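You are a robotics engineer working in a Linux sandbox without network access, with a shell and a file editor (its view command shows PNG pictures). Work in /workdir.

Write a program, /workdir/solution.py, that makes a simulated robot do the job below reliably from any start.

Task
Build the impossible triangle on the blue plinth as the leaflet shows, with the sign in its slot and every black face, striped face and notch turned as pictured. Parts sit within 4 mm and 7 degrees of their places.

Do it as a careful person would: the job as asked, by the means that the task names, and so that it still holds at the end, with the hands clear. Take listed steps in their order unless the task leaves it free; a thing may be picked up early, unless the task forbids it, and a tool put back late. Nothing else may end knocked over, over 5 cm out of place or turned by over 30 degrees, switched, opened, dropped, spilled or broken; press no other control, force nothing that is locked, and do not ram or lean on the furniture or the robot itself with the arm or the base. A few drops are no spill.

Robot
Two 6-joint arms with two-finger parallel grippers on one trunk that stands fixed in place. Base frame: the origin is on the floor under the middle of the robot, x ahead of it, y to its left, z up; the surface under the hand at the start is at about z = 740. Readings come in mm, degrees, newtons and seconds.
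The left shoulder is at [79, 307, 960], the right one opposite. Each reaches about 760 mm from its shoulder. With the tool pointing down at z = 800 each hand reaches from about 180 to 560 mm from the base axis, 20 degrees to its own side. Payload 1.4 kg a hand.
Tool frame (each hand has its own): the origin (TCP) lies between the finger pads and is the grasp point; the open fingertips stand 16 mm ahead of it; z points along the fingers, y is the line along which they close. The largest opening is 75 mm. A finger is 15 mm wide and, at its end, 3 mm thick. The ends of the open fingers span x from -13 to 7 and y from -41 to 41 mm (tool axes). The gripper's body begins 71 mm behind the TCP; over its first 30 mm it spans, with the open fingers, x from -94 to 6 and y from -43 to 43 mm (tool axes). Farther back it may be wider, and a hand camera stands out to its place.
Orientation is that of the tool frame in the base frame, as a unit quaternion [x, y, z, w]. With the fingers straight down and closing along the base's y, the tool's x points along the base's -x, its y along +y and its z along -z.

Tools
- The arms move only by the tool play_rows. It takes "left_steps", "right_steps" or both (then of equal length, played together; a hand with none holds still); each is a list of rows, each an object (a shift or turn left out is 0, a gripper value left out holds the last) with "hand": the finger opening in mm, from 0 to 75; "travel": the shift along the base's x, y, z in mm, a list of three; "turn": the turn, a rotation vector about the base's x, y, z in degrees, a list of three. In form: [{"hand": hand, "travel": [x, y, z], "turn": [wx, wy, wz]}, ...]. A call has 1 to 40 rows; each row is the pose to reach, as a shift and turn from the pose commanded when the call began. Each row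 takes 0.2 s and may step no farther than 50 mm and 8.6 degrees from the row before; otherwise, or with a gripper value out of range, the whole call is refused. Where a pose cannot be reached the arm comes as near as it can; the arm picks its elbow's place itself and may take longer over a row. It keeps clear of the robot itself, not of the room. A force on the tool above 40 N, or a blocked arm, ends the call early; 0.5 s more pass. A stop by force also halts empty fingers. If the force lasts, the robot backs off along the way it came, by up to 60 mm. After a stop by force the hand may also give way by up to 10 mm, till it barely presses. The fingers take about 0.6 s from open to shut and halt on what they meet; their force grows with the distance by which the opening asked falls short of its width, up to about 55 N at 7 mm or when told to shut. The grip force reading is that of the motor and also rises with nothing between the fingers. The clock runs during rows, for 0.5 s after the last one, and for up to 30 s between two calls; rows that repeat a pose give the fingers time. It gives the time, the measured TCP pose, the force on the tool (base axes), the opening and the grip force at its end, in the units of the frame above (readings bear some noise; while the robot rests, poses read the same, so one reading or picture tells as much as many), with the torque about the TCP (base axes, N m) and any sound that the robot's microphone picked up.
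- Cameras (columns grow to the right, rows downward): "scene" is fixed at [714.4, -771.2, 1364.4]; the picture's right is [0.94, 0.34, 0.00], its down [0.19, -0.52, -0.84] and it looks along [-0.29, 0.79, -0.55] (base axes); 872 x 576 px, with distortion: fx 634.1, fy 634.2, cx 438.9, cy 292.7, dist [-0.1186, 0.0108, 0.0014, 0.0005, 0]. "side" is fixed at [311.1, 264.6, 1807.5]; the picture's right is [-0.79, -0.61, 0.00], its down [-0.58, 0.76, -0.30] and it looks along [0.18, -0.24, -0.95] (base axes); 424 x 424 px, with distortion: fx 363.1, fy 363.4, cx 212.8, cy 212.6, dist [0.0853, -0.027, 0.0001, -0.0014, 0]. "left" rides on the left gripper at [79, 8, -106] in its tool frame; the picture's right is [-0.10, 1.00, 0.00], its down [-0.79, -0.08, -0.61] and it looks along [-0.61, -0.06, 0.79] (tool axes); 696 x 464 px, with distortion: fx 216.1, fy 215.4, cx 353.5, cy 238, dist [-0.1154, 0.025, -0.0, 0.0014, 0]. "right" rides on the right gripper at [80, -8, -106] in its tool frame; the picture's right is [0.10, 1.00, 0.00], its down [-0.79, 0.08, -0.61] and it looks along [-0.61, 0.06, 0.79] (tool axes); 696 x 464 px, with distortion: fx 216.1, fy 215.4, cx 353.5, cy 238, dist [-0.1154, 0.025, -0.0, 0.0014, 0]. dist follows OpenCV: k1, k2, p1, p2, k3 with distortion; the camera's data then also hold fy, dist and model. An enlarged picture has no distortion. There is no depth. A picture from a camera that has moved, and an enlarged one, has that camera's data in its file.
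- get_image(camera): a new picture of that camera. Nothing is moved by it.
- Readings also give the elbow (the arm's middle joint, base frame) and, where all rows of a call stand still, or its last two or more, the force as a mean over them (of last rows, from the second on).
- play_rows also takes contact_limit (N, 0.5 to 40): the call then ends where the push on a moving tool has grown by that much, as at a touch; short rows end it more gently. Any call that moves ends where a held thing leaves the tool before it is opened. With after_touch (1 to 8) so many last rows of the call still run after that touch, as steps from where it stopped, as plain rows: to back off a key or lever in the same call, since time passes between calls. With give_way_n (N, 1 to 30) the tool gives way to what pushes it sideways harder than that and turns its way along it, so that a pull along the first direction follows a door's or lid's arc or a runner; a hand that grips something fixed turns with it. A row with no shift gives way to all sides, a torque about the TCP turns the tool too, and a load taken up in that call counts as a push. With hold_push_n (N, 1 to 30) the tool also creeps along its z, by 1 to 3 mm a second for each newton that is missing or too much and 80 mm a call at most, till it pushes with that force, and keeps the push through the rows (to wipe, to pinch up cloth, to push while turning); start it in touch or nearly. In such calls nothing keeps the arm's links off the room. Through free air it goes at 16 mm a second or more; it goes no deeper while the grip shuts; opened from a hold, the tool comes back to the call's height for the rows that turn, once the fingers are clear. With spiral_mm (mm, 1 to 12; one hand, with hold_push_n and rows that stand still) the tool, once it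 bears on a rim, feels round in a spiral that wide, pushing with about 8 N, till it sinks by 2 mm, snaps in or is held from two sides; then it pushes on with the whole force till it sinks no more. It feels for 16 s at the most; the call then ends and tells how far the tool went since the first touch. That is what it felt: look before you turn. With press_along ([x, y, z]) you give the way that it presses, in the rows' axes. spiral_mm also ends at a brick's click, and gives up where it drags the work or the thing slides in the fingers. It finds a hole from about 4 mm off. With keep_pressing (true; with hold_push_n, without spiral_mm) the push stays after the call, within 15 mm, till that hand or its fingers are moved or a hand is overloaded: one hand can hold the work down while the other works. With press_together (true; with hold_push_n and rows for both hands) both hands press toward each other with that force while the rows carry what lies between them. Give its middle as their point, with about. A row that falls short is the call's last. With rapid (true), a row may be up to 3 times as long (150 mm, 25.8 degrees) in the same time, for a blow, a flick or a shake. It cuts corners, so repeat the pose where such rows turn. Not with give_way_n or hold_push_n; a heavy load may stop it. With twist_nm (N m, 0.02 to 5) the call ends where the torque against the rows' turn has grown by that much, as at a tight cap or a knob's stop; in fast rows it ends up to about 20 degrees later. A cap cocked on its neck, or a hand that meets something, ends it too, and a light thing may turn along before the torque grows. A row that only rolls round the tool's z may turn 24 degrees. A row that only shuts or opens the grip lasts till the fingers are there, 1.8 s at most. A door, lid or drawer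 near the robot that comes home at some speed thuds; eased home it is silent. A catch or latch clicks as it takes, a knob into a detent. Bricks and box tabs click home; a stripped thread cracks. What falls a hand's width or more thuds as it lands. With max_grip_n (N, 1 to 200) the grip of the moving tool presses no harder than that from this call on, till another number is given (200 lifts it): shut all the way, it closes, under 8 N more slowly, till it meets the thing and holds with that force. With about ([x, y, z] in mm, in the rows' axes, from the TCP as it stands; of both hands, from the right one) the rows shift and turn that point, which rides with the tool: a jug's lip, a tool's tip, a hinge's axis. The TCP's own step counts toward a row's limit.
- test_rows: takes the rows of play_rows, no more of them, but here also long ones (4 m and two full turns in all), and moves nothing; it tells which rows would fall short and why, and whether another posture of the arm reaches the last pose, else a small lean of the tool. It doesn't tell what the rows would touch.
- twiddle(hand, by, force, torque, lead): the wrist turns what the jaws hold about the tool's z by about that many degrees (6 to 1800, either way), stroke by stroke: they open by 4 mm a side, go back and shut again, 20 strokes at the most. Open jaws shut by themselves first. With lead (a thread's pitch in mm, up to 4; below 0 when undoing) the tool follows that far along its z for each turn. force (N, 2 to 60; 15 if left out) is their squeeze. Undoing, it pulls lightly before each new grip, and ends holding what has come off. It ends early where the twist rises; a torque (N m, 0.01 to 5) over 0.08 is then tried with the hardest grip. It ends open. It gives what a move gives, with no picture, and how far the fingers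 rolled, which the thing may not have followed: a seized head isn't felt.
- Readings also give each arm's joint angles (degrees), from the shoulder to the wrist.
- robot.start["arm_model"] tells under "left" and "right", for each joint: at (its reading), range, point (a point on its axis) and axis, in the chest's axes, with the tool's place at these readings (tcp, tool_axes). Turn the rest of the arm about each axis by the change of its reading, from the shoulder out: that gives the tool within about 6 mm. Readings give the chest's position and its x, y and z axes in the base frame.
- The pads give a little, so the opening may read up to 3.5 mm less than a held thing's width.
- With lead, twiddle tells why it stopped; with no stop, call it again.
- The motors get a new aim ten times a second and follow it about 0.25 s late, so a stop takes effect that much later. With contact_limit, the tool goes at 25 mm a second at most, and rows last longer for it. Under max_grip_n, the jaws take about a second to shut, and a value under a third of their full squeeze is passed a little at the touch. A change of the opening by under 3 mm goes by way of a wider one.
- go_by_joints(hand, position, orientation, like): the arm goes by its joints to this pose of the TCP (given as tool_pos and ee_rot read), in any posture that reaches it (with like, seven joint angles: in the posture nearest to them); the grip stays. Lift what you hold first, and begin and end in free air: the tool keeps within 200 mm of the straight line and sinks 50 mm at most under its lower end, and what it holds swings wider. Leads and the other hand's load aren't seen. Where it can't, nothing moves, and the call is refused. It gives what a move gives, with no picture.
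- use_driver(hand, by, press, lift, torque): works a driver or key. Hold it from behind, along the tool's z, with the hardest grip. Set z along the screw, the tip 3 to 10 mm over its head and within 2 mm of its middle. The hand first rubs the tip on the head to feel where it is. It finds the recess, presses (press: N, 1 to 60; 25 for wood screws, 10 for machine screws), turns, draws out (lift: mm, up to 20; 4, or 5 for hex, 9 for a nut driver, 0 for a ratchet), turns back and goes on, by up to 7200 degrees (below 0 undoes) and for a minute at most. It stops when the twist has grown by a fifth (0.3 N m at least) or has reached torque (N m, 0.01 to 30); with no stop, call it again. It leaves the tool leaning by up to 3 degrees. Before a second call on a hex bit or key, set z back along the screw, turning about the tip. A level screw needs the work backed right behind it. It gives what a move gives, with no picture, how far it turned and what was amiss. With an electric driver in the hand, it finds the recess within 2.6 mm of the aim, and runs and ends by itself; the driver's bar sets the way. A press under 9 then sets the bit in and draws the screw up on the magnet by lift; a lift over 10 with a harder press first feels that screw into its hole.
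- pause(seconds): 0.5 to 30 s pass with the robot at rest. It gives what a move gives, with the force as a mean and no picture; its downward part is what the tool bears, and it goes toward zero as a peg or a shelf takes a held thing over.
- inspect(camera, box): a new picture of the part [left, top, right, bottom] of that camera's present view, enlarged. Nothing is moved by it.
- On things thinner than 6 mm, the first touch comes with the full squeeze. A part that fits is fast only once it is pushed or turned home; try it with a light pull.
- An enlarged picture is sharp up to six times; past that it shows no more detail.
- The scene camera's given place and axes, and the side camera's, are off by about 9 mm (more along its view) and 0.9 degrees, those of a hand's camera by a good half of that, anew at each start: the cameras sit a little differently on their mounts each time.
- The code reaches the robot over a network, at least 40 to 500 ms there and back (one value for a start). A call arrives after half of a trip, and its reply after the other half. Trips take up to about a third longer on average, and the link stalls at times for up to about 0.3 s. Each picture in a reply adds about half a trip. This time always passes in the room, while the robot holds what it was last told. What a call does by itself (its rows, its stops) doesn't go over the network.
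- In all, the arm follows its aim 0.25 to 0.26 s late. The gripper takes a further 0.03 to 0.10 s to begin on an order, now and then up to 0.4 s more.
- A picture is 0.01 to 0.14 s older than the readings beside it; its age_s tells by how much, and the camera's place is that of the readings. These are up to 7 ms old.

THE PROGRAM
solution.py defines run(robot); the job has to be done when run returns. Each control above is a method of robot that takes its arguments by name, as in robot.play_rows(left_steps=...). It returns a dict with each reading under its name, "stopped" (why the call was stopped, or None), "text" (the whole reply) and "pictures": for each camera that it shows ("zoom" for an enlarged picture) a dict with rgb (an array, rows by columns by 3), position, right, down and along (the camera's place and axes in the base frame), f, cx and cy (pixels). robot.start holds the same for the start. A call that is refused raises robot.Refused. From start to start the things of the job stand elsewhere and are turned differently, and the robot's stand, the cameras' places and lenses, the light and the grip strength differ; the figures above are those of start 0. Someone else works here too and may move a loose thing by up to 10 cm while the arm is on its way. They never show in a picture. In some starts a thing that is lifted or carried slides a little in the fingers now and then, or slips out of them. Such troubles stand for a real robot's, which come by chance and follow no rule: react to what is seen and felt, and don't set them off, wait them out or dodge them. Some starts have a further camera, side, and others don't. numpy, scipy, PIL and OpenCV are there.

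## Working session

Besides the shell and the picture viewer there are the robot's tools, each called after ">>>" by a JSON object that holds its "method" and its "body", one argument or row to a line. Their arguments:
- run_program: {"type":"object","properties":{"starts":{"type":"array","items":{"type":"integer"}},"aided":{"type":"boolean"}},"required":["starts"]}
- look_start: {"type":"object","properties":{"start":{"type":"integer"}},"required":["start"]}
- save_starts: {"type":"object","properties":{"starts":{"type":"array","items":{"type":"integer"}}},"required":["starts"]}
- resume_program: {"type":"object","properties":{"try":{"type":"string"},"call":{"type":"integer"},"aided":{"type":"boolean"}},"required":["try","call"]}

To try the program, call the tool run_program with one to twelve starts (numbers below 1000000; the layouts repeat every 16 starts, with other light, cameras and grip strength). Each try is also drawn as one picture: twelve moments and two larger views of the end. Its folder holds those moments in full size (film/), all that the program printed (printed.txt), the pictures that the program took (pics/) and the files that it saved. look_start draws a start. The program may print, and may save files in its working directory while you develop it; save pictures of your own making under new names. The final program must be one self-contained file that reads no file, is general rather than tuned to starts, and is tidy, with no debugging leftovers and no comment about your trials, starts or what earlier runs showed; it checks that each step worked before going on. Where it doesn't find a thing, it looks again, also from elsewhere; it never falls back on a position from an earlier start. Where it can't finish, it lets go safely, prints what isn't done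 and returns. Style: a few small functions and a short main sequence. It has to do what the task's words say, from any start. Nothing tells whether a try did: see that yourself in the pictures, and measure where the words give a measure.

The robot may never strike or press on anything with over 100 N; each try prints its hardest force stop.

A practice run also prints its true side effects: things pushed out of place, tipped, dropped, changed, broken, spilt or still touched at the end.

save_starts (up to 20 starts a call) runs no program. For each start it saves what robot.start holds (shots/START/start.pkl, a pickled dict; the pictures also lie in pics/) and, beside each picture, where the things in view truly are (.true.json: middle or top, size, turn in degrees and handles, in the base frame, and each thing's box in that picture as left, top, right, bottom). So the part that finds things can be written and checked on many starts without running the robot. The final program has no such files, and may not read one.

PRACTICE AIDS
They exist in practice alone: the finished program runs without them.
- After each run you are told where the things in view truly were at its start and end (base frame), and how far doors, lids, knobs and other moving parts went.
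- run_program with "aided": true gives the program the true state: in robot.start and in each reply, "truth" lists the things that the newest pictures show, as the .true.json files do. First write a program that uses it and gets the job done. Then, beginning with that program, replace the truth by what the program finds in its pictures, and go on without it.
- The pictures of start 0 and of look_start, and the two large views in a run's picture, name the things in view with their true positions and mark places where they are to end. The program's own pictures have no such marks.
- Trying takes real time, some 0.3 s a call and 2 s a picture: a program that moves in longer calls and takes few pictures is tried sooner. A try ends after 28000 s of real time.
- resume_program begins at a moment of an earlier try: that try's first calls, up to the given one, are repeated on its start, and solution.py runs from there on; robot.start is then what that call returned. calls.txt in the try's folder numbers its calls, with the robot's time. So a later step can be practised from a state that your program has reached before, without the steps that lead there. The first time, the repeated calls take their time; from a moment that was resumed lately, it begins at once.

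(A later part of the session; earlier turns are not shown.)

```bash
cd /workdir; cat src/10_geometry.py src/20_shapes.py src/30_vision.py
```

```text
"""Builds the impossible triangle on the blue plinth. Lengths are in mm, angles in degrees."""
import collections
import itertools

import cv2
import numpy as np
from numpy.linalg import inv, norm
from scipy.spatial import ConvexHull
from scipy.spatial.transform import Rotation

X, Y, Z = np.eye(3)


# ---------------------------------------------------------------- poses and solids

def pose(position=(0, 0, 0), turn=(0, 0, 0)):
    """The 4 x 4 pose, or a stack of them, with this position and rotation vector."""
    position, turn = np.broadcast_arrays(np.asarray(position, float), np.asarray(turn, float))
    result = np.tile(np.eye(4), position.shape[:-1] + (1, 1))
    result[..., :3, :3] = Rotation.from_rotvec(np.radians(turn)).as_matrix()
    result[..., :3, 3] = position
    return result


def moved(frame, points):
    return points @ np.swapaxes(frame[..., :3, :3], -1, -2) + frame[..., None, :3, 3]


def gap(start, goal):
    """The shift and turn, in the outer axes, that lead from one pose to another."""
    turn = Rotation.from_matrix(goal[..., :3, :3] @ np.swapaxes(start[..., :3, :3], -1, -2))
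    return np.concatenate([goal[..., :3, 3] - start[..., :3, 3], turn.as_rotvec(degrees=True)], -1)


def nudged(frame, step):
    result = pose(turn=step[..., 3:]) @ frame
    result[..., :3, 3] = frame[..., :3, 3] + step[..., :3]
    return result


class Solid:
    """A convex body: its bounding planes and points along its edges."""

    def __init__(self, corners):
        hull = ConvexHull(corners)
        self.planes = np.unique(hull.equations.round(5), axis=0)
        self.corners = hull.points[hull.vertices]
        touching = np.abs(self.corners @ self.planes[:, :3].T + self.planes[:, 3]) < 0.01
        ends = [self.corners[[i, j]] for i, j in itertools.combinations(range(len(self.corners)), 2)
                if (touching[i] & touching[j]).sum() > 1]
        self.points = np.vstack([np.linspace(a, b, int(norm(b - a) / 8) + 2) for a, b in ends])

    def heights(self, points):
        return points @ self.planes[:, :3].T + self.planes[:, 3]

    def hides(self, eye, points, margin):
        near, far = self.heights(eye) - margin, self.heights(points) - margin
        crossing = near / np.where(near == far, 1e-9, near - far)
        enter = np.where(near > 0, crossing, 0).max(-1)
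        leave = np.where(far > 0, crossing, 1).min(-1)
        return (enter < leave) & ~((near > 0) & (far > 0)).any(-1)


def box_corners(centre, size):
    return np.array(list(itertools.product((-.5, .5), repeat=3))) * size + centre


def clearance(frames, body, obstacles):
    """How near a body of solids comes to other solids, at each pose of a stack."""
    theirs = moved(inv(frames), np.vstack([moved(at, solid.points) for solid, at in obstacles]))
    mine = moved(frames, np.vstack([moved(at, solid.corners) for solid, at in body]))
    return np.min([solid.heights(moved(inv(at), points)).max(-1).min(-1)
                   for solids, points in ((body, theirs), (obstacles, mine)) for solid, at in solids], 0)
# ---------------------------------------------------------------- what the kit and the hand look like
# A mark is a point on an edge that shows in pictures. Its rows are: the point, the way along the
# edge, the way across it, a normal that has to face the eye, a normal that has to face away (or
# zero), and the mix of red, green and blue that rises across it. The way across is as long as the
# free room to the next such edge.

POINT, ALONG, ACROSS, FRONT, BACK, TINT = range(6)
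LIGHTER = np.array([.3, .4, .3])
LESS_BLUE = np.array([.9, 0, -.6])
LESS_BROWN = np.array([-.7, 0, 1.])
LESS_YELLOW = np.array([-.5, -.4, .9])

BOARD_HEIGHT = 24
BOARD_SIDE = 22
HOLE_DEPTH = 14
PLAY = .8
CUBE = np.array([32., 32, 32])
PEG = np.array([12., 12, 26])
SIGN = np.array([50., 6, 36])
PRINT_BORDER = .8


def edge(start, end, across, front, tint, back=(0, 0, 0), spacing=4., room=50.):
    start, end = np.asarray(start, float), np.asarray(end, float)
    length = norm(end - start)
    count = max(1, round(length / spacing))
    return np.array([[start + (end - start) * (i + 1) / (count + 1), (end - start) / length,
                      across / norm(across) * room, front, back, tint] for i in range(count)])


def outline(centre, size, normal, tint, rim=0, spacing=4.):
    """Marks round a rectangle; rim is 1 for its edges against the background, -1 for the others."""
    u, v = (axis * size / 2 for axis in (X, Y, Z) if axis @ normal == 0)
    return np.vstack([edge(centre + a - b, centre + a + b, a, normal, tint, rim * a / norm(a), spacing)
                      for a, b in ((u, v), (-u, v), (v, u), (-v, u))])


def silhouette(centre, size, tint, spacing=4.):
    return np.vstack([outline(centre + n * size / 2, size, n, tint, 1, spacing) for n in (X, Y, Z, -X, -Y, -Z)])


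def cube_marks():
    stripes = [edge((x + side * .85, 16 * face, -18), (x + side * .85, 16 * face, 18), side * X, face * Y,
                    LIGHTER, spacing=12, room=3.7)
               for x in 3.72 * np.arange(-3.5, 4) for side in (-1, 1) for face in (-1, 1)]
    peg = silhouette(-29 * Z, PEG, LESS_BLUE, 3)
    return np.vstack(stripes + [silhouette(0 * Z, CUBE, LIGHTER), peg[peg[:, POINT, 2] < -17], TOP_FACE])


def notched_marks():
    marks = cube_marks()
    uncut = marks[:, POINT, 2] < marks[:, POINT, 0] + 11
    rim = np.array([(4, 15, 16), (4, -4, 16), (-8, -4, 16), (4, -16, 16)])
    return np.vstack([marks[uncut]] + [edge(a, b, np.cross(b - a, Z), Z, -Z, spacing=2) for a, b in zip(rim, rim[1:])])


class Kind:
    """A kind of loose part. It is gripped round `grip`, and its plug ends `foot` under its origin."""

    def __init__(self, name, solids, marks, turns=(0, 180), grip=(0, 0, 4), body=CUBE, plug=PEG, foot=42):
        self.name, self.marks, self.grip = name, marks, grip
        self.body, self.plug, self.foot = body, plug, foot
        self.solids = [Solid(corners) for corners in solids]
        self.symmetries = pose(turn=np.outer(turns, Z))

    def seated(self, x, y, z=0, yaw=0):
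        """Its pose in the hole whose mouth is at x, y, z."""
        return pose((x, y, z + self.foot - HOLE_DEPTH), yaw * Z)


TOP_FACE = outline(16 * Z, CUBE - 2 * PRINT_BORDER, Z, -LIGHTER)
BLOCK, STEM = box_corners(0, CUBE), box_corners(-29 * Z, PEG)
CUT_BLOCK = [c for c in BLOCK if c[2] < c[0] + 12] + [(x, y, x + 12) for x in (-16, 4) for y in (-16, 16)]
SOME_CUBE = Kind("cube", [BLOCK, STEM], TOP_FACE)
PLAIN = Kind("plain cube", [BLOCK, STEM], cube_marks())
SOCKET = Kind("socket cube", [BLOCK, STEM], np.vstack([cube_marks(), outline(16 * Z, PEG + PLAY, Z, Z, spacing=2.5)]))
NOTCHED = Kind("notched cube", [CUT_BLOCK + [(-8, -4, 16), (-16, 4, 8)], STEM], notched_marks(),
               turns=(0,), grip=(0, 0, 0))
TITLE = Kind("sign", [box_corners(0, SIGN)], silhouette(0 * Z, SIGN, LESS_YELLOW, 2.5),
             grip=(0, 0, 19), body=SIGN, plug=SIGN, foot=18)


class Pattern:
    """A kind of board; its origin is the middle of its top."""

    def __init__(self, name, size, tint, play, holes, slots=()):
        self.name, self.tint, self.holes = name, tint, holes
        self.size = np.array([*size, BOARD_SIDE])
        middle = -BOARD_SIDE / 2 * Z
        self.solids = [Solid(box_corners(middle, self.size))]
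        mouths = [outline(np.array([x, y, 0]), plug + play, Z, LIGHTER, spacing=3.5)
                  for plug, places in ((PEG, holes), (SIGN, slots)) for x, y in places]
        self.marks = np.vstack(mouths + [silhouette(middle, self.size, tint, 6),
                                         outline(0 * Z, self.size, Z, -LIGHTER, -1, 9)])


PLINTH = Pattern("plinth", (184, 184), LESS_BLUE, PLAY,
                 [(-66, y) for y in (-66, -22, 22, 66)] + [(x, -66) for x in (-22, 22, 66)], [(48, 66)])
HOLDER = Pattern("holder", (124, 190), LESS_BROWN, 2, [(x, y) for y in (-68, 2) for x in (-35, 35)])
HOLDER_SEATS = [([PLAIN, SOCKET, NOTCHED], x, y) for x, y in HOLDER.holes + [(35, 69)]] + [([TITLE], 0, 69)]

# A finger, level by level from its tip: z, least x, and y of its inside and outside from the pad.
FINGER = np.array([(16, -5, 0, 3), (-13, -29, .5, 7.5), (-34, -50, 1, 16), (-54, -96, 2, 26), (-68, -96, 2, 26)])
FINGER_BACK = 7.5
FINGERS = {side: [Solid([(x, side * y, z) for z, least, *ys in FINGER[i:i + 2] for x in (least, FINGER_BACK) for y in ys])
                  for i in range(len(FINGER) - 1)] for side in (-1, 1)}
FINGER_OUTLINE = np.array([(-36.6, .9, -23.6), (-5.9, -.4, 12.8), (5.4, .2, 15.6),
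                           (6.9, 2.3, 14.3), (7.5, 6.8, -13.6), (8.5, 16.5, -39)])
PALM = [Solid(box_corners((-45, 0, -79), (102, 88, 26))), Solid(box_corners((-54, 0, -135), (76, 58, 90)))]
CAMERA_BODY = Solid(moved(pose((86, 0, -116), -37.5 * Y), box_corners(0, (24, 40, 20))))


def hand_solids(opening, frame=np.eye(4)):
    """The hand's solids, without its camera, each with its pose."""
    fingers = [(solid, frame @ pose(side * opening / 2 * Y)) for side in FINGERS for solid in FINGERS[side]]
    return fingers + [(solid, frame) for solid in PALM]


def finger_marks(opening):
    lines = {side: (FINGER_OUTLINE + opening / 2 * Y) * (1, side, 1) for side in (-1, 1)}
    return np.vstack([edge(a, b, across, X - Z, LIGHTER, spacing=2) for side, line in lines.items()
                      for a, b, across in zip(line, line[1:], (-side * Y, -side * Y, Z, side * Y, side * Y))])
# ---------------------------------------------------------------- fitting shapes to pictures

Fit = collections.namedtuple("Fit", "pose found shown")
Fit.share = property(lambda fit: fit.found / max(fit.shown, 1))
Fit.score = property(lambda fit: 2 * fit.found - fit.shown)
RANDOM = np.random.default_rng(0)


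def camera_pose(picture):
    axes = np.array([picture["right"], picture["down"], picture["along"]])
    return pose(picture["position"], Rotation.from_matrix(axes.T).as_rotvec(degrees=True))


class View:
    """A picture, with the pose that its camera is taken to have."""

    def __init__(self, picture, camera):
        self.rgb = cv2.GaussianBlur(np.asarray(picture["rgb"], np.float32), (0, 0), .6)
        self.size = np.array(self.rgb.shape[1::-1])
        self.focal = np.array([picture["f"], picture.get("fy", picture["f"])])
        self.centre = np.array([picture["cx"], picture["cy"]])
        self.dist = np.array(picture.get("dist", np.zeros(5)), float)
        self.move_to(camera)

    def move_to(self, camera):
        self.eye, self.axes = camera[:3, 3], camera[:3, :3].T

    def pixels(self, points):
        local = (points - self.eye) @ self.axes.T
        flat = np.clip(local[..., :2] / np.maximum(local[..., 2:], 1), -9, 9)
        square = (flat ** 2).sum(-1, keepdims=True)
        return flat * (1 + self.dist[0] * square + self.dist[1] * square ** 2) * self.focal + self.centre

    def contains(self, pixels):
        return ((pixels > 3) & (pixels < self.size - 4)).all(-1)

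    def colours(self, pixels):
        table = pixels.reshape(len(pixels), -1, 2).astype(np.float32)
        found = cv2.remap(self.rgb, table, None, cv2.INTER_CUBIC, borderMode=cv2.BORDER_REPLICATE)
        return found.reshape(pixels.shape[:-1] + (3,))


class Camera:
    """A fixed camera."""

    def __init__(self, robot, name):
        self.robot, self.name, self.lens = robot, name, robot.start["pictures"][name]

    def place(self, picture=None):
        return camera_pose(picture or self.lens)

    def view(self, box=None):
        if box is None:
            picture = self.robot.get_image(camera=self.name)["pictures"][self.name]
        else:
            height, width = np.shape(self.lens["rgb"])[:2]
            box = np.clip(box, [0, 0, 30, 30], [width - 30, height - 30, width, height]).round().astype(int).tolist()
            picture = self.robot.inspect(camera=self.name, box=box)["pictures"]["zoom"]
        return View(picture, self.place(picture))

    def close_up(self, frame, size):
        """An enlarged view of a box of this size round a pose."""
        pixels = View(self.lens, self.place()).pixels(moved(frame, box_corners(0, size)))
        return self.view([*pixels.min(0), *pixels.max(0)])


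def placed(marks, frame):
    result = marks.copy()
    result[:, :TINT] = marks[:, :TINT] @ frame[:3, :3].T
    result[:, POINT] += frame[:3, 3]
    return result


def hidden(eye, points, solids, margin):
    result = np.zeros(len(points), bool)
    for solid, frame in solids:
        local = moved(inv(frame), np.vstack([eye, points]))
        result |= solid.hides(local[0], local[1:], margin)
    return result


def in_sight(view, marks, own, frame, others):
    """The marks that the camera sees of a thing at this pose, past its own and other solids."""
    eye = moved(inv(frame), view.eye[None])[0]
    rays = eye - marks[:, POINT]
    rays /= norm(rays, axis=1, keepdims=True)
    marks = marks[((rays * marks[:, FRONT]).sum(1) > .1) & ((rays * marks[:, BACK]).sum(1) < .03)]
    points = moved(frame, marks[:, POINT])
    return marks[view.contains(view.pixels(points)) & ~hidden(eye, marks[:, POINT], own, -.2)
                 & ~hidden(view.eye, points, others, .7)]


def edge_axes(view, marks):
    """Each placed mark's pixel, its ways along and across the edge there, and its room in pixels."""
    pixels = view.pixels(marks[:, POINT])
    along = view.pixels(marks[:, POINT] + marks[:, ALONG]) - pixels
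    along /= norm(along, axis=1, keepdims=True) + 1e-9
    across = along[:, ::-1] * (1, -1)
    room = ((view.pixels(marks[:, POINT] + marks[:, ACROSS] / 100) - pixels) * across).sum(1) * 100
    return pixels, along, across * np.sign(room)[:, None], np.abs(room)


def edge_offsets(view, marks, radius):
    """How far across each placed mark its edge lies in the picture, how clear it is, and which way."""
    pixels, along, across, room = edge_axes(view, marks)
    steps = np.arange(-radius - 1.5, radius + 1.6, .5)
    lines = pixels[:, None] + steps[:, None] * across[:, None]
    colours = np.mean([view.colours(lines + k * along[:, None]) for k in (-1.5, 0, 1.5)], 0)
    level = (colours * marks[:, None, TINT]).sum(-1)
    rise = level[:, 4:] - level[:, :-4]
    before, peak, after = rise[:, :-2], rise[:, 1:-1], rise[:, 2:]
    clarity = np.clip(peak / (colours[:, 3:-3].mean(-1) + 25) * 8 - .4, 0, 1) * (peak >= before) * (peak > after)
    clarity *= (peak > .3 * peak.max(1, keepdims=True)) * (room > 2 * radius)[:, None]
    best = np.arange(len(marks)), (clarity * (1.5 - np.abs(steps[3:-3]) / radius)).argmax(1)
    fine = (after - before)[best] / np.maximum((2 * peak - before - after)[best], 1e-6) / 4
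    return steps[3:-3][best[1]] + np.clip(fine, -.25, .25), clarity[best], across


def rough_fit(view, marks, frames, pivot, spread, reach):
    """Breeds poses from the given ones, till the colours differ most across the marks."""
    marks = marks[norm(marks[:, ACROSS], axis=1) > 10]
    marks = marks[RANDOM.permutation(len(marks))[:130]]
    for scale in .68 ** np.arange(7):
        frames = frames[RANDOM.integers(len(frames), size=max(len(frames), 260))]
        steps = RANDOM.normal(size=(len(frames), 6)) * spread * scale
        frames = pose(pivot + steps[:, :3], steps[:, 3:]) @ pose(-pivot) @ frames
        way = marks[:, ACROSS] / 50 * reach * scale * RANDOM.uniform(.5, 1.5, (len(marks), 1))
        inner, outer = (view.colours(view.pixels(moved(frames, marks[:, POINT] + k * way))) for k in (-1, 1))
        rise = ((outer - inner) * marks[:, TINT]).sum(-1) / ((outer + inner).mean(-1) + 50)
        frames = frames[np.argsort(-np.clip(rise * 6, -.3, 1).sum(1))[:16]]
    return frames[0]


def fine_fit(view, marks, own, frame, others, spread, radii=(10, 6, 3, 2, 2)):
    """Lays the marks on their edges; spread tells how far from the given pose the thing may be."""
    expected = frame
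    for index, radius in enumerate(radii):
        if index in (0, len(radii) - 2):
            shown = in_sight(view, marks, own, frame, others)
        if len(shown) < 8:
            return Fit(expected, 0, len(shown))
        offsets, clarity, across = edge_offsets(view, placed(shown, frame), radius)
        trials = view.pixels(moved(nudged(frame, np.eye(7, 6, -1) * .01), shown[:, POINT]))
        rates = ((trials[1:] - trials[0]) * across).sum(-1).T * 100
        left = offsets
        for scale in radius * np.array([.7, .5, .3, .2]):
            weight = clarity / (1 + (left / scale) ** 2) ** 2 / (radius / 2) ** 2
            step = np.linalg.solve(rates.T * weight @ rates + np.diag(spread ** -2.),
                                   rates.T @ (weight * offsets) + gap(frame, expected) / spread ** 2)
            left = offsets - rates @ step
        frame = nudged(frame, step)
    usable = edge_axes(view, placed(shown, frame))[3] > 2 * radii[-1]
    return Fit(frame, int(((clarity > .2) & (np.abs(left) < 1.2)).sum()), int(usable.sum()))


def best_fit(view, marks, own, frame, others, spread, pivot=None, reach=8):
    """Fits a shape near a pose, and searches round that pose while the fit is poor."""
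    best = fine_fit(view, marks, own, frame, others, 2 * spread)
    shown = in_sight(view, marks, own, frame, others)
    for scale, enough in ((1, .8), (1.6, .65), (2.2, .5)):
        if best.share < enough and len(shown) > 15:
            guess = rough_fit(view, shown, frame[None], frame[:3, 3] if pivot is None else pivot, spread * scale, reach)
            best = max(best, fine_fit(view, marks, own, guess, others, 2 * spread), key=lambda fit: fit.score)
    return best
```

```bash
cd /workdir; cat src/35_things.py src/38_search.py src/40_kin.py src/50_arm.py
```

```text
# ---------------------------------------------------------------- the things on the table

TABLE = 740
BOARD_TOP = TABLE + BOARD_HEIGHT
PLANAR = [0, 1, 5]


def levelled(frame, over_board):
    """The pose of a board that lies flat on the table, from that of something with a known pose over it."""
    turn = frame @ inv(over_board)
    level = pose(turn=np.degrees(np.arctan2(turn[1, 0] - turn[0, 1], turn[0, 0] + turn[1, 1])) * Z)
    return pose((*(frame - level @ over_board)[:2, 3], BOARD_TOP)) @ level


class Trouble(Exception):
    """A step did not work."""


class Part:
    """A loose part, with its pose on the board or in the hand that has it."""

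    def __init__(self, kind, owner, local):
        self.kind, self.owner, self.local, self.origin = kind, owner, local, (owner, local)
        owner.parts.append(self)

    @property
    def pose(self):
        return self.owner.pose @ self.local

    def solids(self, frame=None):
        return [(solid, self.pose if frame is None else frame) for solid in self.kind.solids]

    def pass_to(self, owner, local):
        self.owner.parts.remove(self)
        self.owner, self.local = owner, local
        owner.parts.append(self)

    def fit(self, view, others, spread, turn=0):
        return best_fit(view, self.kind.marks, self.solids(np.eye(4)), self.pose @ pose(turn=turn * Z), others,
                        np.repeat(spread, 3), reach=4)


class Board:
    """The plinth or a holder, with the parts that stand in it."""

    def __init__(self, pattern):
        self.pattern, self.pose, self.parts = pattern, None, []

    def solids(self, frame=None, without=None):
        frame = self.pose if frame is None else frame
        return [(self.pattern.solids[0], frame)] + [solid for part in self.parts if part is not without
                                                    for solid in part.solids(frame @ part.local)]

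    def marks(self):
        return np.vstack([self.pattern.marks] + [placed(part.kind.marks[::2], part.local) for part in self.parts])
# ---------------------------------------------------------------- searching

def coloured_spots(view, pattern):
    """The places on the table that have a board's colour, the likeliest first."""
    grid = np.stack(np.meshgrid(np.arange(150, 780, 8), np.arange(-600, 600, 8), BOARD_TOP), -1)[:, :, 0]
    pixels = view.pixels(grid)
    colours, seen = view.colours(pixels), view.contains(pixels)
    if not seen.any():
        return []
    colours /= np.percentile(colours[seen], 65, axis=0) + 1
    hue = (colours[..., 2] - colours[..., 0]) / (colours.sum(-1) + .5) * np.sign(pattern.tint[0])
    share = cv2.GaussianBlur(np.float32(seen & (hue > .08)), (0, 0), 9, borderType=cv2.BORDER_CONSTANT)
    peaks = (share == cv2.dilate(share, np.ones((25, 25)))) & (share > .1)
    return grid[peaks][np.argsort(-share[peaks])][:4]


def fit_any_turn(view, board, spot, others):
    """Fits a board that lies near a spot, however it is turned."""
    marks, own, fits = board.marks(), board.solids(np.eye(4)), []
    for frame in pose(spot, np.outer(np.arange(0, 360, 30), Z)):
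        shown = in_sight(view, marks, own, frame, others)
        if len(shown) > 40:
            frame = rough_fit(view, shown, frame[None], spot, np.array([20, 20, 0, 0, 0, 12]), 16)
            fits.append(fine_fit(view, marks, own, frame, others, np.repeat([20., 4], 3), (14, 10, 6, 3, 2, 2)))
    best = max(fits, key=lambda fit: fit.score, default=Fit(pose(spot), 0, 0))
    twins = best.pose @ pose(turn=np.outer(np.arange(0, 360, 90), Z))
    return max((best_fit(view, marks, own, twin, others, np.repeat([4., 1.5], 3)) for twin in twins), key=lambda fit: fit.score)


def identify(view, board, kinds, x, y, others):
    """The kind and pose of the part that stands at a place on a board, or None."""
    guesses = [(kind, kind.seated(x, y, 0, yaw)) for kind in kinds for yaw in range(0, 360 // len(kind.symmetries), 90)]
    fits = [fine_fit(view, kind.marks, [(solid, np.eye(4)) for solid in kind.solids], board.pose @ local, others,
                     np.repeat([1., 2], 3), (5, 3, 2, 2)) for kind, local in guesses]
    best = int(np.argmax([fit.score for fit in fits]))
    return guesses[best] if fits[best].share > .5 else None
# ---------------------------------------------------------------- the arms

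def leaning(heading, lean, position=(0, 0, 0)):
    """The tool pointing down, then leaned towards a heading; the fingers close across the heading."""
    heading, lean = np.broadcast_arrays(heading, lean)
    return pose(position, heading[..., None] * Z) @ pose(turn=(180 - lean)[..., None] * Y)


class Chain:
    """An arm's six joints."""
    USED = [0, 1, 3, 4, 5, 6]
    EASY = np.array([0., 45, 65, 40, 90, 0])

    def __init__(self, start, side):
        model = start["arm_model"][side]
        axes, origin = np.array(start["chest axes"]), np.array(start["chest position"])
        self.at, self.range, points, directions = (np.array(model[key], float)[self.USED]
                                                   for key in ("at", "range", "point", "axis"))
        self.points, self.axes = points @ axes + origin, directions @ axes
        self.tool = pose(model["tcp"] @ axes + origin,
                         Rotation.from_matrix((model["tool_axes"] @ axes).T).as_rotvec(degrees=True))
        upper, fore = np.diff(self.points[1:4], axis=0)
        self.length = norm(upper) + norm(fore)
        self.straight = self.at[2] - np.degrees(np.arccos(upper @ fore / norm(upper) / norm(fore)))

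    def forward(self, angles):
        """The tool's poses, and how they change with each joint, for a stack of joint angles."""
        frame, lines = np.tile(np.eye(4), (len(angles), 1, 1)), []
        for point, axis, change in zip(self.points, self.axes, (angles - self.at).T):
            lines.append((frame[:, :3, :3] @ point + frame[:, :3, 3], frame[:, :3, :3] @ axis))
            frame = frame @ pose(point, np.outer(change, axis)) @ pose(-point)
        tool = frame @ self.tool
        return tool, np.stack([np.hstack([np.radians(np.cross(axis, tool[:, :3, 3] - point)), axis])
                               for point, axis in lines], -1)

    def bent(self, angles):
        """The nearest joint angles that are in range and don't stretch the elbow out."""
        return np.clip(angles, np.where(np.arange(6) == 2, self.straight + 14, self.range[:, 0]), self.range[:, 1])

    def solve(self, goals):
        """Joint angles for a stack of tool poses, and by how much they miss."""
        angles, weight = np.tile(self.EASY, (len(goals), 1)), np.array([1, 1, 1, 3., 3, 3])
        for _ in range(16):
            tool, rates = self.forward(angles)
            miss, rates = gap(tool, goals) * weight, rates * weight[:, None]
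            back = rates.transpose(0, 2, 1)
            step = np.linalg.solve(back @ rates + .02 * np.eye(6), back @ miss[..., None])[..., 0]
            step /= np.maximum(1, np.abs(step).max(1, keepdims=True) / 30)
            angles = self.bent(angles + step)
        return angles, norm(miss, axis=1)

    def spare(self, goals):
        """How much reach (mm) and joint travel (degrees) is left at each pose; below 0 if none."""
        angles, miss = self.solve(goals)
        stretch = self.length * (1 - np.cos(np.radians(angles[:, 2] - self.straight) / 2))
        travel = np.minimum(angles - self.range[:, 0], self.range[:, 1] - angles).min(1)
        return np.where(miss < 1, np.minimum(stretch, travel), -miss)


TRAVEL_HEIGHT = TABLE + 200
AHEAD = np.array([-1.02, -1.05, 1.02, .3])
MOST_BIAS = np.array([25, 25, 9])
STIFFNESS = np.array([80, 80, 80, 10, 10, 10]) * 1000 * np.radians(1) ** 2
SHAKE = np.array([.7, 1.2, .8, 1.1, 1.1, 1.1])


class Arm(Camera):
    """An arm with its hand and camera. Its pose is the reading, put right by what the camera saw."""

    def __init__(self, robot, name):
        super().__init__(robot, name)
        self.chain, self.parts, self.bias, self.lag = Chain(robot.start, name), [], np.zeros(6), np.zeros(6)
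        self.take(robot.start)
        self.aim, self.opening, self.travelled, self.parked = self.read, 75, True, False
        self.given_mount = self.mount = inv(self.read) @ camera_pose(self.lens)

    @property
    def pose(self):
        return nudged(self.read, self.bias)

    def take(self, reply):
        turn = Rotation.from_quat(reply[self.name + "_ee_rot"]).as_rotvec(degrees=True)
        self.read = pose(reply[self.name + "_tool_pos"], turn)
        self.width = reply[self.name + "_gripper_width"]

    def solids(self):
        return hand_solids(self.width, self.pose) + [solid for part in self.parts for solid in part.solids()]

    def play(self, aims, **options):
        """Commands these poses, one a row."""
        for first in range(0, len(aims), 40):
            some = np.array(aims[first:first + 40])
            rows = [{"travel": step[:3].tolist(), "turn": step[3:].tolist(), "hand": float(self.opening)}
                    for step in gap(self.aim, some)]
            reply = self.robot.play_rows(**{self.name + "_steps": rows}, **options)
            self.take(reply)
            self.aim = self.read if reply["stopped"] else some[-1]
            if reply["stopped"]:
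                raise Trouble(f"the {self.name} arm was stopped: {reply['stopped']}")

    def grip(self, opening):
        self.opening = opening
        self.play([self.aim] * 3)

    def path(self, goals, pace, rows=1, forces=0):
        """The commands that lead straight through these poses, with these forces (N) at the held part's foot."""
        angles = self.chain.solve(nudged(np.array(goals), self.lag - self.bias))[0]
        tools, rates = self.chain.forward(angles)
        foot = sum((moved(part.local, -part.kind.foot * Z[None])[0] for part in self.parts), np.zeros(3))
        forces = np.broadcast_to(forces, (len(goals), 3))
        loads = np.hstack([forces, np.radians(np.cross(tools[:, :3, :3] @ foot, forces))])
        aims = [self.aim]
        for aim in self.chain.forward(self.chain.bent(angles + (loads[:, None] @ rates)[:, 0] / STIFFNESS))[0]:
            way = gap(aims[-1], aim)
            count = max(rows, int(max(norm(way[:3]), 5.5 * norm(way[3:])) / pace) + 1)
            aims += list(nudged(aims[-1], np.linspace(way / count, way, count)))
        return aims[1:]

    def glide(self, goals, pace=20):
        aims = self.path(goals, pace)
        self.play(aims + aims[-1:])

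    def push(self, goals, forces=0, rows=4, fade=2, shake=.6):
        """Aims at these poses while shaking the joints a little, so that their friction lets go."""
        aims = self.path(goals, 10, rows, forces)
        angles = self.chain.solve(np.array(aims + aims[-1:] * fade))[0]
        wiggles = SHAKE * list(itertools.product((-1, 1), repeat=6))
        wiggle = wiggles[norm(wiggles @ self.chain.forward(angles)[1][-1].T * [1, 1, 1, 2, 2, 2], axis=1).argmin()]
        left = np.arange(len(angles))[::-1]
        angles += np.outer(np.clip((left - 1) / fade, 0, 1) * (-1) ** left * shake, wiggle)
        self.play(self.chain.forward(angles)[0])

    def ease(self, goal):
        """Goes through free air to within a millimetre or two, and notes how far it trails its command."""
        self.push([goal], rows=2, fade=7, shake=1.)
        lag = gap(self.read, self.aim)
        if norm((lag - self.lag)[:3]) > 11:
            raise Trouble(f"something is in the way of the {self.name} hand")
        self.lag += .7 * (lag - self.lag)

    def travel(self, goal):
        """Goes up, across by the joints, and gently down to a pose."""
        ends = np.array([self.pose, goal])
        ends[:, 2, 3] = np.maximum(ends[:, 2, 3], TRAVEL_HEIGHT)
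        start, end = self.chain.solve(nudged(ends, -self.bias))[0]
        shares = (1 - np.cos(np.linspace(0, np.pi, int(np.abs(end - start).max() / 8) + 4))) / 2
        across = nudged(self.chain.forward(start + np.outer(shares, end - start))[0], self.bias)
        self.travelled, self.parked = True, False
        aims = self.path([*across, *nudged(ends[1], np.linspace(0, gap(ends[1], goal), 6)[1:])], 40)
        self.play(aims + aims[-1:] * 3)
        self.lag += .5 * (gap(self.read, self.aim) - self.lag)

    def park(self):
        """Goes to its own side, from where its camera overlooks the table."""
        if not self.parked:
            x, y, _ = self.chain.points[0]
            self.travel(leaning(0, 20, (x + 230, 1.3 * y, TRAVEL_HEIGHT + 60)))
            self.parked = True

    def place(self, picture=None):
        if picture:
            self.read = camera_pose(picture) @ inv(self.given_mount)
        return self.pose @ self.mount

    def view_ahead(self):
        return self.view(AHEAD * self.lens["f"] + 2 * [self.lens["cx"], self.lens["cy"]])

    def calibrate(self):
        """Finds from the fingers in its picture where the camera truly sits on the hand."""
        view = self.view_ahead()
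        fit = best_fit(view, finger_marks(self.width), [], self.pose, [], np.repeat([6, .4], 3), view.eye, 5)
        if fit.share < .5:
            raise Trouble(f"the {self.name} camera does not show the fingers")
        self.mount = inv(fit.pose) @ self.place()

    def look(self, board):
        """Finds a board in a new picture. It lies level, which tells the hand's true height and lean."""
        view = self.view_ahead()
        fit = best_fit(view, board.marks(), board.solids(np.eye(4)), board.pose, self.solids(),
                       np.repeat([6, 2.5], 3), view.eye, 12)
        if fit.share < .55 or fit.found < 40:
            raise Trouble(f"the {board.pattern.name} is not where it was")
        over_board = inv(fit.pose) @ self.pose
        bias = gap(self.read, board.pose @ over_board)
        bias[PLANAR] = np.clip(bias[PLANAR], -MOST_BIAS, MOST_BIAS) if self.travelled else self.bias[PLANAR]
        board.pose = levelled(nudged(self.read, bias), over_board)
        self.bias, self.travelled = gap(self.read, board.pose @ over_board), False
        view.move_to(self.place())
        return view
```

```bash
cd /workdir; cat src/60_plan.py src/70_skills.py
```

```text
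# ---------------------------------------------------------------- choosing a grasp

Grasp = collections.namedtuple("Grasp", "merit arm part hold width goal")
LEANS = np.arange(0, 51, 5)
SPARE_OPENING = 18
UNUSABLE = -100


def ease_of(arm, tools, opening, obstacles):
    """Rates tool poses by the reach and the room that they leave."""
    spare = arm.chain.spare(nudged(tools, -arm.bias))
    room = np.zeros(len(tools))
    if (spare > 4).any():
        room[spare > 4] = clearance(tools[spare > 4], hand_solids(opening) + [(CAMERA_BODY, np.eye(4))], obstacles)
    return np.where(room > 1.5, -150 / np.clip(spare, 4, 60) - 20 / np.clip(room, 1.5, 12), UNUSABLE)


def choose_grasp(arms, parts, goals, obstacles):
    """The best way to bring one of these parts to one of these poses."""
    grasps, kind = [], parts[0].kind
    for arm, heading in itertools.product(arms, range(0, 360, 90)):
        holds = leaning(heading, LEANS, kind.grip)
        width = kind.body[0 if heading % 180 else 1]
        placing = np.array([ease_of(arm, goal @ holds, width + SPARE_OPENING, obstacles) for goal in goals])
        for part in parts if placing.max() > UNUSABLE else []:
            picking = ease_of(arm, part.pose @ holds, width + SPARE_OPENING, part.owner.solids(without=part))
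            merits = placing + picking - np.abs(LEANS - 12) / 8
            goal, lean = np.unravel_index(merits.argmax(), merits.shape)
            grasps.append(Grasp(merits.max(), arm, part, holds[lean], width, goals[goal]))
    best = max(grasps, key=lambda grasp: grasp.merit, default=None)
    if best is None or best.merit <= UNUSABLE:
        raise Trouble(f"no hand can bring a {kind.name} to its place")
    return best
# ---------------------------------------------------------------- picking and plugging

def raised(frame, height):
    return pose(height * Z) @ frame


def within(step, shift, turn):
    return norm(step[:3]) < shift and norm(step[3:]) < turn


def measure(arm, part, others, spread=(1., 1.5), wrong_turns=()):
    """A part's pose on its board or in the hand, from an enlarged picture."""
    view = arm.close_up(part.pose @ pose(-8 * Z), (64, 64, 72))
    fit, *rivals = (part.fit(view, hand_solids(arm.width, arm.pose) + others, spread, turn) for turn in (0, *wrong_turns))
    if fit.share < .4 or any(rival.score > fit.score + 25 for rival in rivals):
        raise Trouble(f"the {part.kind.name} is not as it should be")
    return inv(part.owner.pose) @ fit.pose


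def steer(arm, board, goal, tolerance):
    """Brings the hand by sight to a pose over a board."""
    for _ in range(4):
        arm.ease(board.pose @ goal)
        arm.look(board)
        miss = gap(arm.pose, board.pose @ goal) * [1, 1, .7, 1, 1, 1]
        if within(miss, tolerance, tolerance):
            return
    if not within(miss, 2 * tolerance, 2 * tolerance):
        raise Trouble(f"the {arm.name} hand does not get to its place")


def take_hold(grasp):
    """Brings the hand round a part and shuts it."""
    arm, part, board = grasp.arm, grasp.part, grasp.part.owner
    arm.opening = grasp.width + SPARE_OPENING
    arm.travel(raised(part.pose @ grasp.hold, 85))
    arm.look(board)
    steer(arm, board, raised(part.local @ grasp.hold, 48), 5)
    measure(arm, part, board.solids(without=part), wrong_turns=[90])
    steer(arm, board, part.local @ grasp.hold, 2.5)
    arm.grip(0)
    if abs(arm.width - grasp.width) > 3:
        raise Trouble(f"the fingers missed the {part.kind.name}")
    arm.look(board)


def pick(grasp):
    arm, part = grasp.arm, grasp.part
    take_hold(grasp)
    part.pass_to(arm, inv(arm.pose) @ part.pose)
    arm.push([raised(arm.pose, height) for height in (25, 65)])


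def let_go(arm):
    arm.grip(min(arm.width + SPARE_OPENING, 75))
    arm.glide([raised(arm.pose, 55)], 12)


class Plugging:
    """Dips a corner of the held plug into its hole, slides it to the hole's corner, rights it and presses."""

    def __init__(self, part, board, seat, towards):
        self.arm, self.part, self.board, self.signs = part.owner, part, board, np.append(towards, 1)
        self.mouth = seat @ pose((HOLE_DEPTH - part.kind.foot) * Z)
        self.below = [other for other in board.parts if norm(gap(raised(other.local, 16), self.mouth)[:3]) < 9]
        self.size = part.kind.plug[:2]
        self.corner = np.append(towards * self.size / 2, 0)
        self.tilt = 18 / np.cbrt(self.size) + self.mouth[2, 3] / 25
        self.short = -.5 - self.size / 3.5

    def tool(self, offset, height, tilt):
        """The hand over the board, with the plug's corner so far from the hole's and with that share of the tilt."""
        towards = self.signs[:2]
        tipped = pose(self.corner + (*(towards * offset), height), np.cross(Z, (*(towards * self.tilt * tilt), 0)))
        return self.mouth @ tipped @ pose(self.part.kind.foot * Z - self.corner) @ inv(self.part.local)

    def push(self, *stages, **options):
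        """Each stage has an offset, a height, a share of the tilt, and a force towards the corner and upwards."""
        forces = [(self.board.pose @ self.mouth)[:3, :3] @ (self.signs * stage[3]) for stage in stages]
        self.arm.push([self.board.pose @ self.tool(*stage[:3]) for stage in stages], forces, **options)

    def look(self):
        """How far the plug's leading edge is from the hole's corner, and how high its lowest corner stands."""
        view, mouth = self.arm.look(self.board), self.board.pose @ self.mouth
        self.part.local = measure(self.arm, self.part, self.board.solids(), [.3, .6])
        for part in self.below:
            mouth = part.fit(view, self.arm.solids(), [1., 1.5]).pose @ inv(part.pose) @ mouth
        local = inv(mouth) @ self.part.pose @ pose(-self.part.kind.foot * Z)
        *offset, height = (moved(local, self.corner[None])[0] - self.corner) * self.signs
        return offset - min(height, 0) * local[:2, 2] * self.signs[:2], height

    def land(self):
        steer(self.arm, self.board, self.tool(self.short, 52, 1), 6)
        self.part.local = measure(self.arm, self.part, self.board.solids(), [1., 2.])
        steer(self.arm, self.board, self.tool(self.short, 7, 1), 2.5)
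        self.push((self.short, -1, 1, 0), (self.short, -1, 1, -2 * Z), rows=3, shake=.8)

    def slide(self):
        for turn in range(4):
            offset, height = self.look()
            there = offset > -self.size / 16 - .5 * turn - (height < -2.5)
            if (offset > 2.5 + self.size / 16).any() or (offset < -self.size).any() or turn == 3 and not there.all():
                return False
            if there.all() and height < -.5:
                return True
            self.push((0, -2, 1, (*np.where(there, .7, 1.5 + .4 * turn), -2.5 - (height > 0))), rows=5)
        return False

    def press(self):
        self.push((0, -4, 1, (1.3, 1.3, -3)), (0, -10, -.1, (.7, .7, -4)), (0, -14, -.3, -6 * Z), (0, -14, .2, -6 * Z),
                  (0, -14, 0, -2 * Z), rows=3, fade=4)
        return self.look()[1] < -8


def plug_in(part, board, seat):
    arm, seats = part.owner, seat @ part.kind.symmetries
    spare = arm.chain.spare(nudged(board.pose @ seats @ inv(part.local), -arm.bias))
    if spare.max() < 0:
        raise Trouble(f"the {arm.name} hand does not reach the {part.kind.name}'s place")
    seat = seats[spare.argmax()]
    arm.travel(raised(board.pose @ seat @ inv(part.local), 90))
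    part.local = measure(arm, part, [], [2., 4.])
    arm.look(board)
    ways = [Plugging(part, board, seat, np.array(towards)) for towards in itertools.product((-1, 1), repeat=2)]
    merits = ease_of(arm, board.pose @ [way.tool(0, 0, 1) for way in ways], arm.width, board.solids())
    for _ in range(4):
        way = ways[merits.argmax()]
        merits[merits.argmax()] -= 1
        way.land()
        if way.slide() and way.press():
            part.pass_to(board, seat)
            return let_go(arm)
        arm.push([raised(arm.pose, 45)])
    raise Trouble(f"the {part.kind.name} does not go in")


def drag(arm, board, goal):
    """Slides a board by a part that stands in it and is held."""
    hold, lead = inv(board.pose) @ arm.pose, np.zeros(6)
    for _ in range(4):
        arm.push([nudged(goal @ hold, lead)], -Z, rows=8, shake=.5)
        board.pose = levelled(arm.pose, hold)
        arm.look(board)
        if within(gap(board.pose, goal), 12, 12):
            break
        lead += np.clip(gap(board.pose @ hold, goal @ hold), -25, 25)
    arm.push([board.pose @ hold], -2 * Z, fade=6, shake=.8)
```

```bash
cd /workdir; cat src/80_bench.py src/90_main.py; cat dev/hooks.py
```

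```text
# ---------------------------------------------------------------- knowing where everything is

class Bench:
    """The arms, the cameras and the boards."""

    def __init__(self, robot):
        self.arms = [Arm(robot, name) for name in ("left", "right")]
        self.cameras = [Camera(robot, name) for name in ("side", "scene") if name in robot.start["pictures"]] + self.arms
        self.plinth, self.holders, self.home = Board(PLINTH), [Board(HOLDER), Board(HOLDER)], None
        for holder, (x, y) in itertools.product(self.holders, HOLDER.holes):
            Part(SOME_CUBE, holder, SOME_CUBE.seated(x, y))

    def use(self, arm):
        """Gets the other arm out of this one's way."""
        for other in self.arms:
            if other is not arm:
                other.park()
        return arm

    def locate(self, board):
        """Searches one camera's view after another for a board."""
        taken = [other.pose[:3, 3] for other in [self.plinth] + self.holders if other is not board and other.pose is not None]
        hands = [solid for arm in self.arms for solid in arm.solids()]
        for camera in self.cameras:
            spots = coloured_spots(camera.view(), board.pattern)
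            for spot in spots if board.pose is None else sorted(spots, key=lambda spot: norm(spot - board.pose[:3, 3])):
                if all(norm(spot - other) > 120 for other in taken):
                    view = camera.close_up(pose(spot), (270, 270, 90))
                    fit = fit_any_turn(view, board, spot, hands)
                    if fit.share > .5 and fit.found > 80:
                        board.pose = levelled(camera.place(), inv(fit.pose) @ camera.place())
                        return
        raise Trouble(f"no camera shows the {board.pattern.name}")

    def overlook(self, board):
        """Has the nearer hand look at a board from above."""
        arm = self.use(min(self.arms, key=lambda arm: norm(arm.chain.points[0] - board.pose[:3, 3])))
        x, y, _ = board.pose[:3, 3] - arm.chain.points[0]
        heading = np.degrees(np.arctan2(y, x))
        arm.travel(pose((*board.pose[:2, 3], TRAVEL_HEIGHT), heading * Z) @ leaning(0, 25, -40 * X))
        arm.look(board)
        return arm

    def take_stock(self, holder):
        """Sees which part stands where on a holder, and how it is turned."""
        arm = self.overlook(holder)
        view = arm.close_up(raised(holder.pose, 20), (110, 180, 50))
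        for kinds, x, y in 2 * HOLDER_SEATS[::-1]:
            holder.parts = [part for part in holder.parts if norm(part.local[:2, 3] - (x, y)) > 15]
            found = identify(view, holder, kinds, x, y, arm.solids() + holder.solids())
            if found:
                Part(found[0], holder, found[1])

    def held(self):
        return [part for arm in self.arms for part in arm.parts]

    def stock(self, kind):
        return [part for holder in self.holders for part in holder.parts if part.kind is kind]

    def stand_back(self):
        for arm in self.arms:
            if arm.width < 2:
                arm.parts.clear()
            if not arm.opening and not arm.parts:
                let_go(arm)
            arm.park()

    def survey(self):
        self.stand_back()
        for arm in self.arms:
            if arm.mount is arm.given_mount:
                arm.calibrate()
        before = self.plinth.pose
        for board in [self.plinth] + self.holders:
            self.locate(board)
        if self.home is None or not within(gap(before, self.plinth.pose), 40, 30):
            self.home = self.plinth.pose[:3, 3]
        for holder in self.holders if not self.held() else []:
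            self.take_stock(holder)

    def free_place(self, wanted):
        """The pose nearest to a place that the plinth can slide to without touching a holder."""
        start, others = self.plinth.pose, [holder.solids()[0] for holder in self.holders]
        shifts = (wanted - start[:3, 3]) + [(x, y, 0) for x in range(-150, 151, 15) for y in range(-90, 91, 15)]
        rooms = [clearance(pose(shifts * share) @ start, self.plinth.solids(np.eye(4))[:1], others) for share in np.linspace(0, 1, 6)]
        shifts = np.vstack([shifts[np.min(rooms, 0) >= min(25, rooms[0][0])], 0 * Z])
        return pose(shifts[norm(start[:3, 3] + shifts - wanted, axis=1).argmin()]) @ start
# ---------------------------------------------------------------- the job

STEPS = [(TITLE, 48, 66, 0), (SOCKET, 66, -66, 0), (PLAIN, -66, -66, 0), (PLAIN, -66, 66, 0), (PLAIN, -66, 22, 0),
         (PLAIN, -66, -22, 0), (PLAIN, -22, -66, 0), (PLAIN, 22, -66, 0), (SOCKET, 66, -66, 44), (NOTCHED, 66, -66, 88)]
WITHIN_REACH = np.array([440, 10, BOARD_TOP])


def shift_plinth(bench, place):
    """Slides the plinth towards a place, by the topmost socket cube."""
    plinth, goal = bench.plinth, bench.free_place(place)
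    handles = [part for part in plinth.parts if part.kind is SOCKET]
    if len(handles) == 1 and not within(gap(plinth.pose, goal), 30, 30):
        grasp = choose_grasp(bench.arms, handles, [goal @ handles[0].local], plinth.solids(goal, without=handles[0]))
        arm = bench.use(grasp.arm)
        take_hold(grasp)
        drag(arm, plinth, goal)
        let_go(arm)


def add_part(bench, kind, seat):
    """Plugs a part into its seat on the plinth, and sees that it sits well."""
    plinth = bench.plinth
    if not bench.held():
        parts = [part for part in plinth.parts if norm(gap(part.local, seat)[:3]) < 15] or bench.stock(kind)
        if not parts:
            raise Trouble(f"no {kind.name} is to be seen")
        grasp = choose_grasp(bench.arms, parts, plinth.pose @ seat @ kind.symmetries, plinth.solids(without=parts[0]))
        bench.use(grasp.arm)
        pick(grasp)
    part = bench.held()[0]
    arm = bench.use(part.owner)
    plug_in(part, plinth, seat)
    arm.look(plinth)
    if not within(gap(part.local, measure(arm, part, plinth.solids(without=part))), 3, 5):
        raise Trouble(f"the {kind.name} does not sit well")


def run(robot):
    bench, todo = Bench(robot), list(STEPS)
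    for _ in range(4):
        try:
            bench.survey()
            while todo:
                kind, *place = todo[0]
                shift_plinth(bench, WITHIN_REACH if kind is PLAIN else bench.home)
                add_part(bench, kind, kind.seated(*place))
                todo.pop(0)
            bench.stand_back()
            return
        except (Trouble, robot.Refused) as trouble:
            print("Looking again:", trouble)
# ======== development hooks
import sys, pickle, time, traceback, os
np.set_printoptions(precision=1, suppress=True, linewidth=220, floatmode='fixed', sign=' ')
class DBG: t=0; n=0; f=None; truth=None; pics=0; robot=None; elbow={}; ids=[]
def log(*a):
    if DBG.f is None: DBG.f=open('log.txt','w')
    print('%5.0f c%-3d p%-3d'%(DBG.t,DBG.n,DBG.pics),*a,file=DBG.f,flush=True)
KN={'plain cube':PLAIN,'socket cube':SOCKET,'notched cube':NOTCHED,'title sign':TITLE}
class Spy:
    def __init__(s,r): s.r=r;s.start=r.start;s.Refused=r.Refused
    def __getattr__(s,k):
        def f(**kw):
            r=getattr(s.r,k)(**kw);DBG.n+=1;DBG.t=r.get('time',DBG.t)
            DBG.elbow.update({a:r[a+'_joint angles'][3] for a in('left','right') if a+'_joint angles' in r})
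            if 'truth' in r: DBG.truth=r['truth']
            if r.get('stopped'): log('STOPPED',r['stopped'])
            for l in r.get('text','').split('\n'):
                if any(w in l.lower() for w in('sound','thud','click','heard')): log('SOUND',l[:200])
            for name,p in (r.get('pictures') or {}).items():
                DBG.pics+=1;os.makedirs('d',exist_ok=True);q=dict(p);q['rgb']=cv2.imencode('.jpg',np.asarray(p['rgb']),[1,93])[1];pickle.dump(q,open(f'd/{DBG.pics:03d}.pic','wb'))
            return r
        return f
def _dump(view,marks,own,frame,others,f):
    os.makedirs('d',exist_ok=True)
    with open(f'd/{DBG.pics:03d}.fit','ab') as o: pickle.dump(dict(eye=view.eye,axes=view.axes,marks=placed(in_sight(view,marks,own,f.pose,others),f.pose).astype('f4'),frame=frame,pose=f.pose,found=f.found,shown=f.shown,n=len(marks),others=[(s.corners,a) for s,a in others]),o)
_best_fit=best_fit
def best_fit(view,marks,own,frame,others,spread,pivot=None,reach=8):
    f=_best_fit(view,marks,own,frame,others,spread,pivot,reach);_dump(view,marks,own,frame,others,f)
    log('    fit',len(marks),f.found,f.shown,'%.2f'%f.share,gap(frame,f.pose))
    return f
def after(owner,name,fn):
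    old=owner[name] if isinstance(owner,dict) else getattr(owner,name)
    def new(*a,**k):
        r=old(*a,**k);fn(r,*a,**k);return r
    owner.__setitem__(name,new) if isinstance(owner,dict) else setattr(owner,name,new)
def _note(r,w):
    arm=w.arm;t=gap(np.eye(4),inv(w.board.pose@w.mouth)@w.part.pose)[3:];q=arm.chain.solve(np.array([arm.read,arm.aim]))[0]
    log('  ',sys._getframe(2).f_code.co_name.ljust(6),'c',np.append(*r),'tilt',np.array([t[1]*w.signs[0],-t[0]*w.signs[1],t[2]]),'dq',(q[1]-q[0])[:5],'elb %.0f'%DBG.elbow.get(arm.name,0))
after(Plugging,'look',_note)
def _way(r,w):
    d=w.mouth[:3,:3]@(w.signs*[1,1,0]);z=w.tool(0,0,0)[:3,0]
    log('  WAY',w.signs[:2],'outward %.0f'%(-d[:2]@z[:2]/norm(z[:2])))
after(Plugging,'land',_way)
after(globals(),'take_hold',lambda r,g:log('  held',g.arm.width,gap(g.arm.pose,g.part.pose@g.hold)))
after(globals(),'drag',lambda r,a,b,goal:log('dragged',gap(b.pose,goal),b.pose[:2,3]))
after(globals(),'steer',lambda r,a,b,goal,t:log('  steer',t,gap(a.pose,b.pose@goal),'lag',a.lag[:3]))
after(globals(),'choose_grasp',lambda g,*a:log('GRASP',g.part.kind.name,g.arm.name,'merit %.1f'%g.merit,'lean %.0f'%np.degrees(np.arccos(-g.hold[2,2])),'w',g.width))
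after(globals(),'fit_any_turn',lambda f,v,b,spot,o:log(' any',b.pattern.name,spot,f.found,f.shown,'%.2f'%f.share,gap(np.eye(4),f.pose)))
after(Bench,'locate',lambda r,s,b:log('LOCATED',b.pattern.name,gap(np.eye(4),b.pose)[PLANAR]))
after(Bench,'take_stock',lambda r,s,b:log('STOCK',*sorted('%s(%.0f,%.0f,%.0f)'%(p.kind.name[:2],*gap(np.eye(4),p.local)[PLANAR]) for p in b.parts)))
_fine=fine_fit
def fine_fit(view,marks,own,frame,others,*a,**k):
    f=_fine(view,marks,own,frame,others,*a,**k)
    if 'identify' in(sys._getframe(1).f_code.co_name,sys._getframe(2).f_code.co_name): DBG.ids.append('%d/%d'%(f.score,f.shown));_dump(view,marks,own,frame,others,f)
    return f
def _id(r,v,b,kinds,x,y,o): log('  ident',x,y,*DBG.ids);DBG.ids.clear()
after(globals(),'identify',_id)
def true_survey(s):
    if s.home is not None: return s.stand_back()
    T=s.arms[0].robot.start['truth'];T=T if isinstance(T,list) else T['things']
    for a in s.arms: a.park();a.calibrate()
    for b,n in zip([s.plinth]+s.holders,('plinth','cube holder','sign holder')):
        t=[t for t in T if t['name']==n][0];b.pose=pose(np.add(t['centre'],12*Z),t['yaw']*Z);b.parts=[]
    for k,x,y,r in((PLAIN,35,-68,0),(PLAIN,-35,-68,90),(PLAIN,35,2,90),(SOCKET,-35,2,0),(PLAIN,35,69,0)): Part(k,s.holders[0],k.seated(x,y,0,r))
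    for k,x,y,r in((PLAIN,35,-68,0),(PLAIN,-35,-68,0),(NOTCHED,35,2,0),(SOCKET,-35,2,90),(TITLE,0,69,0)): Part(k,s.holders[1],k.seated(x,y,0,r))
    s.home=s.plinth.pose[:3,3]
after(globals(),'measure',lambda r,a,p,*x,**k:log(*(('placed',) if sys._getframe(2).f_code.co_name=='add_part' else('    meas',)),gap(p.local,r)))
_print=print
def print(*a,**k):
    if 'file' not in k: log('PRINT',*a,*([f.name for f in traceback.extract_tb(a[-1].__traceback__) if f.name!='new'] if isinstance(a[-1],Exception) else []))
    _print(*a,**k)
def _cams(r,s,robot):
    k=int(robot.start['left_tool_pos'][0]*10)%3;s.cameras=s.cameras[(0,-3,-2)[k]:];log('CAMS',[c.name for c in s.cameras])
after(Bench,'__init__',_cams)
_run=run
def run(robot):
    t=time.time()
    try: _run(Spy(robot));log('END');print('ran to end, robot time',DBG.t,'real %.0f cpu %.0f'%(time.time()-t,time.process_time()))
    except Exception as e: log(traceback.format_exc());print('EXC',repr(e)[:200],DBG.t)
```

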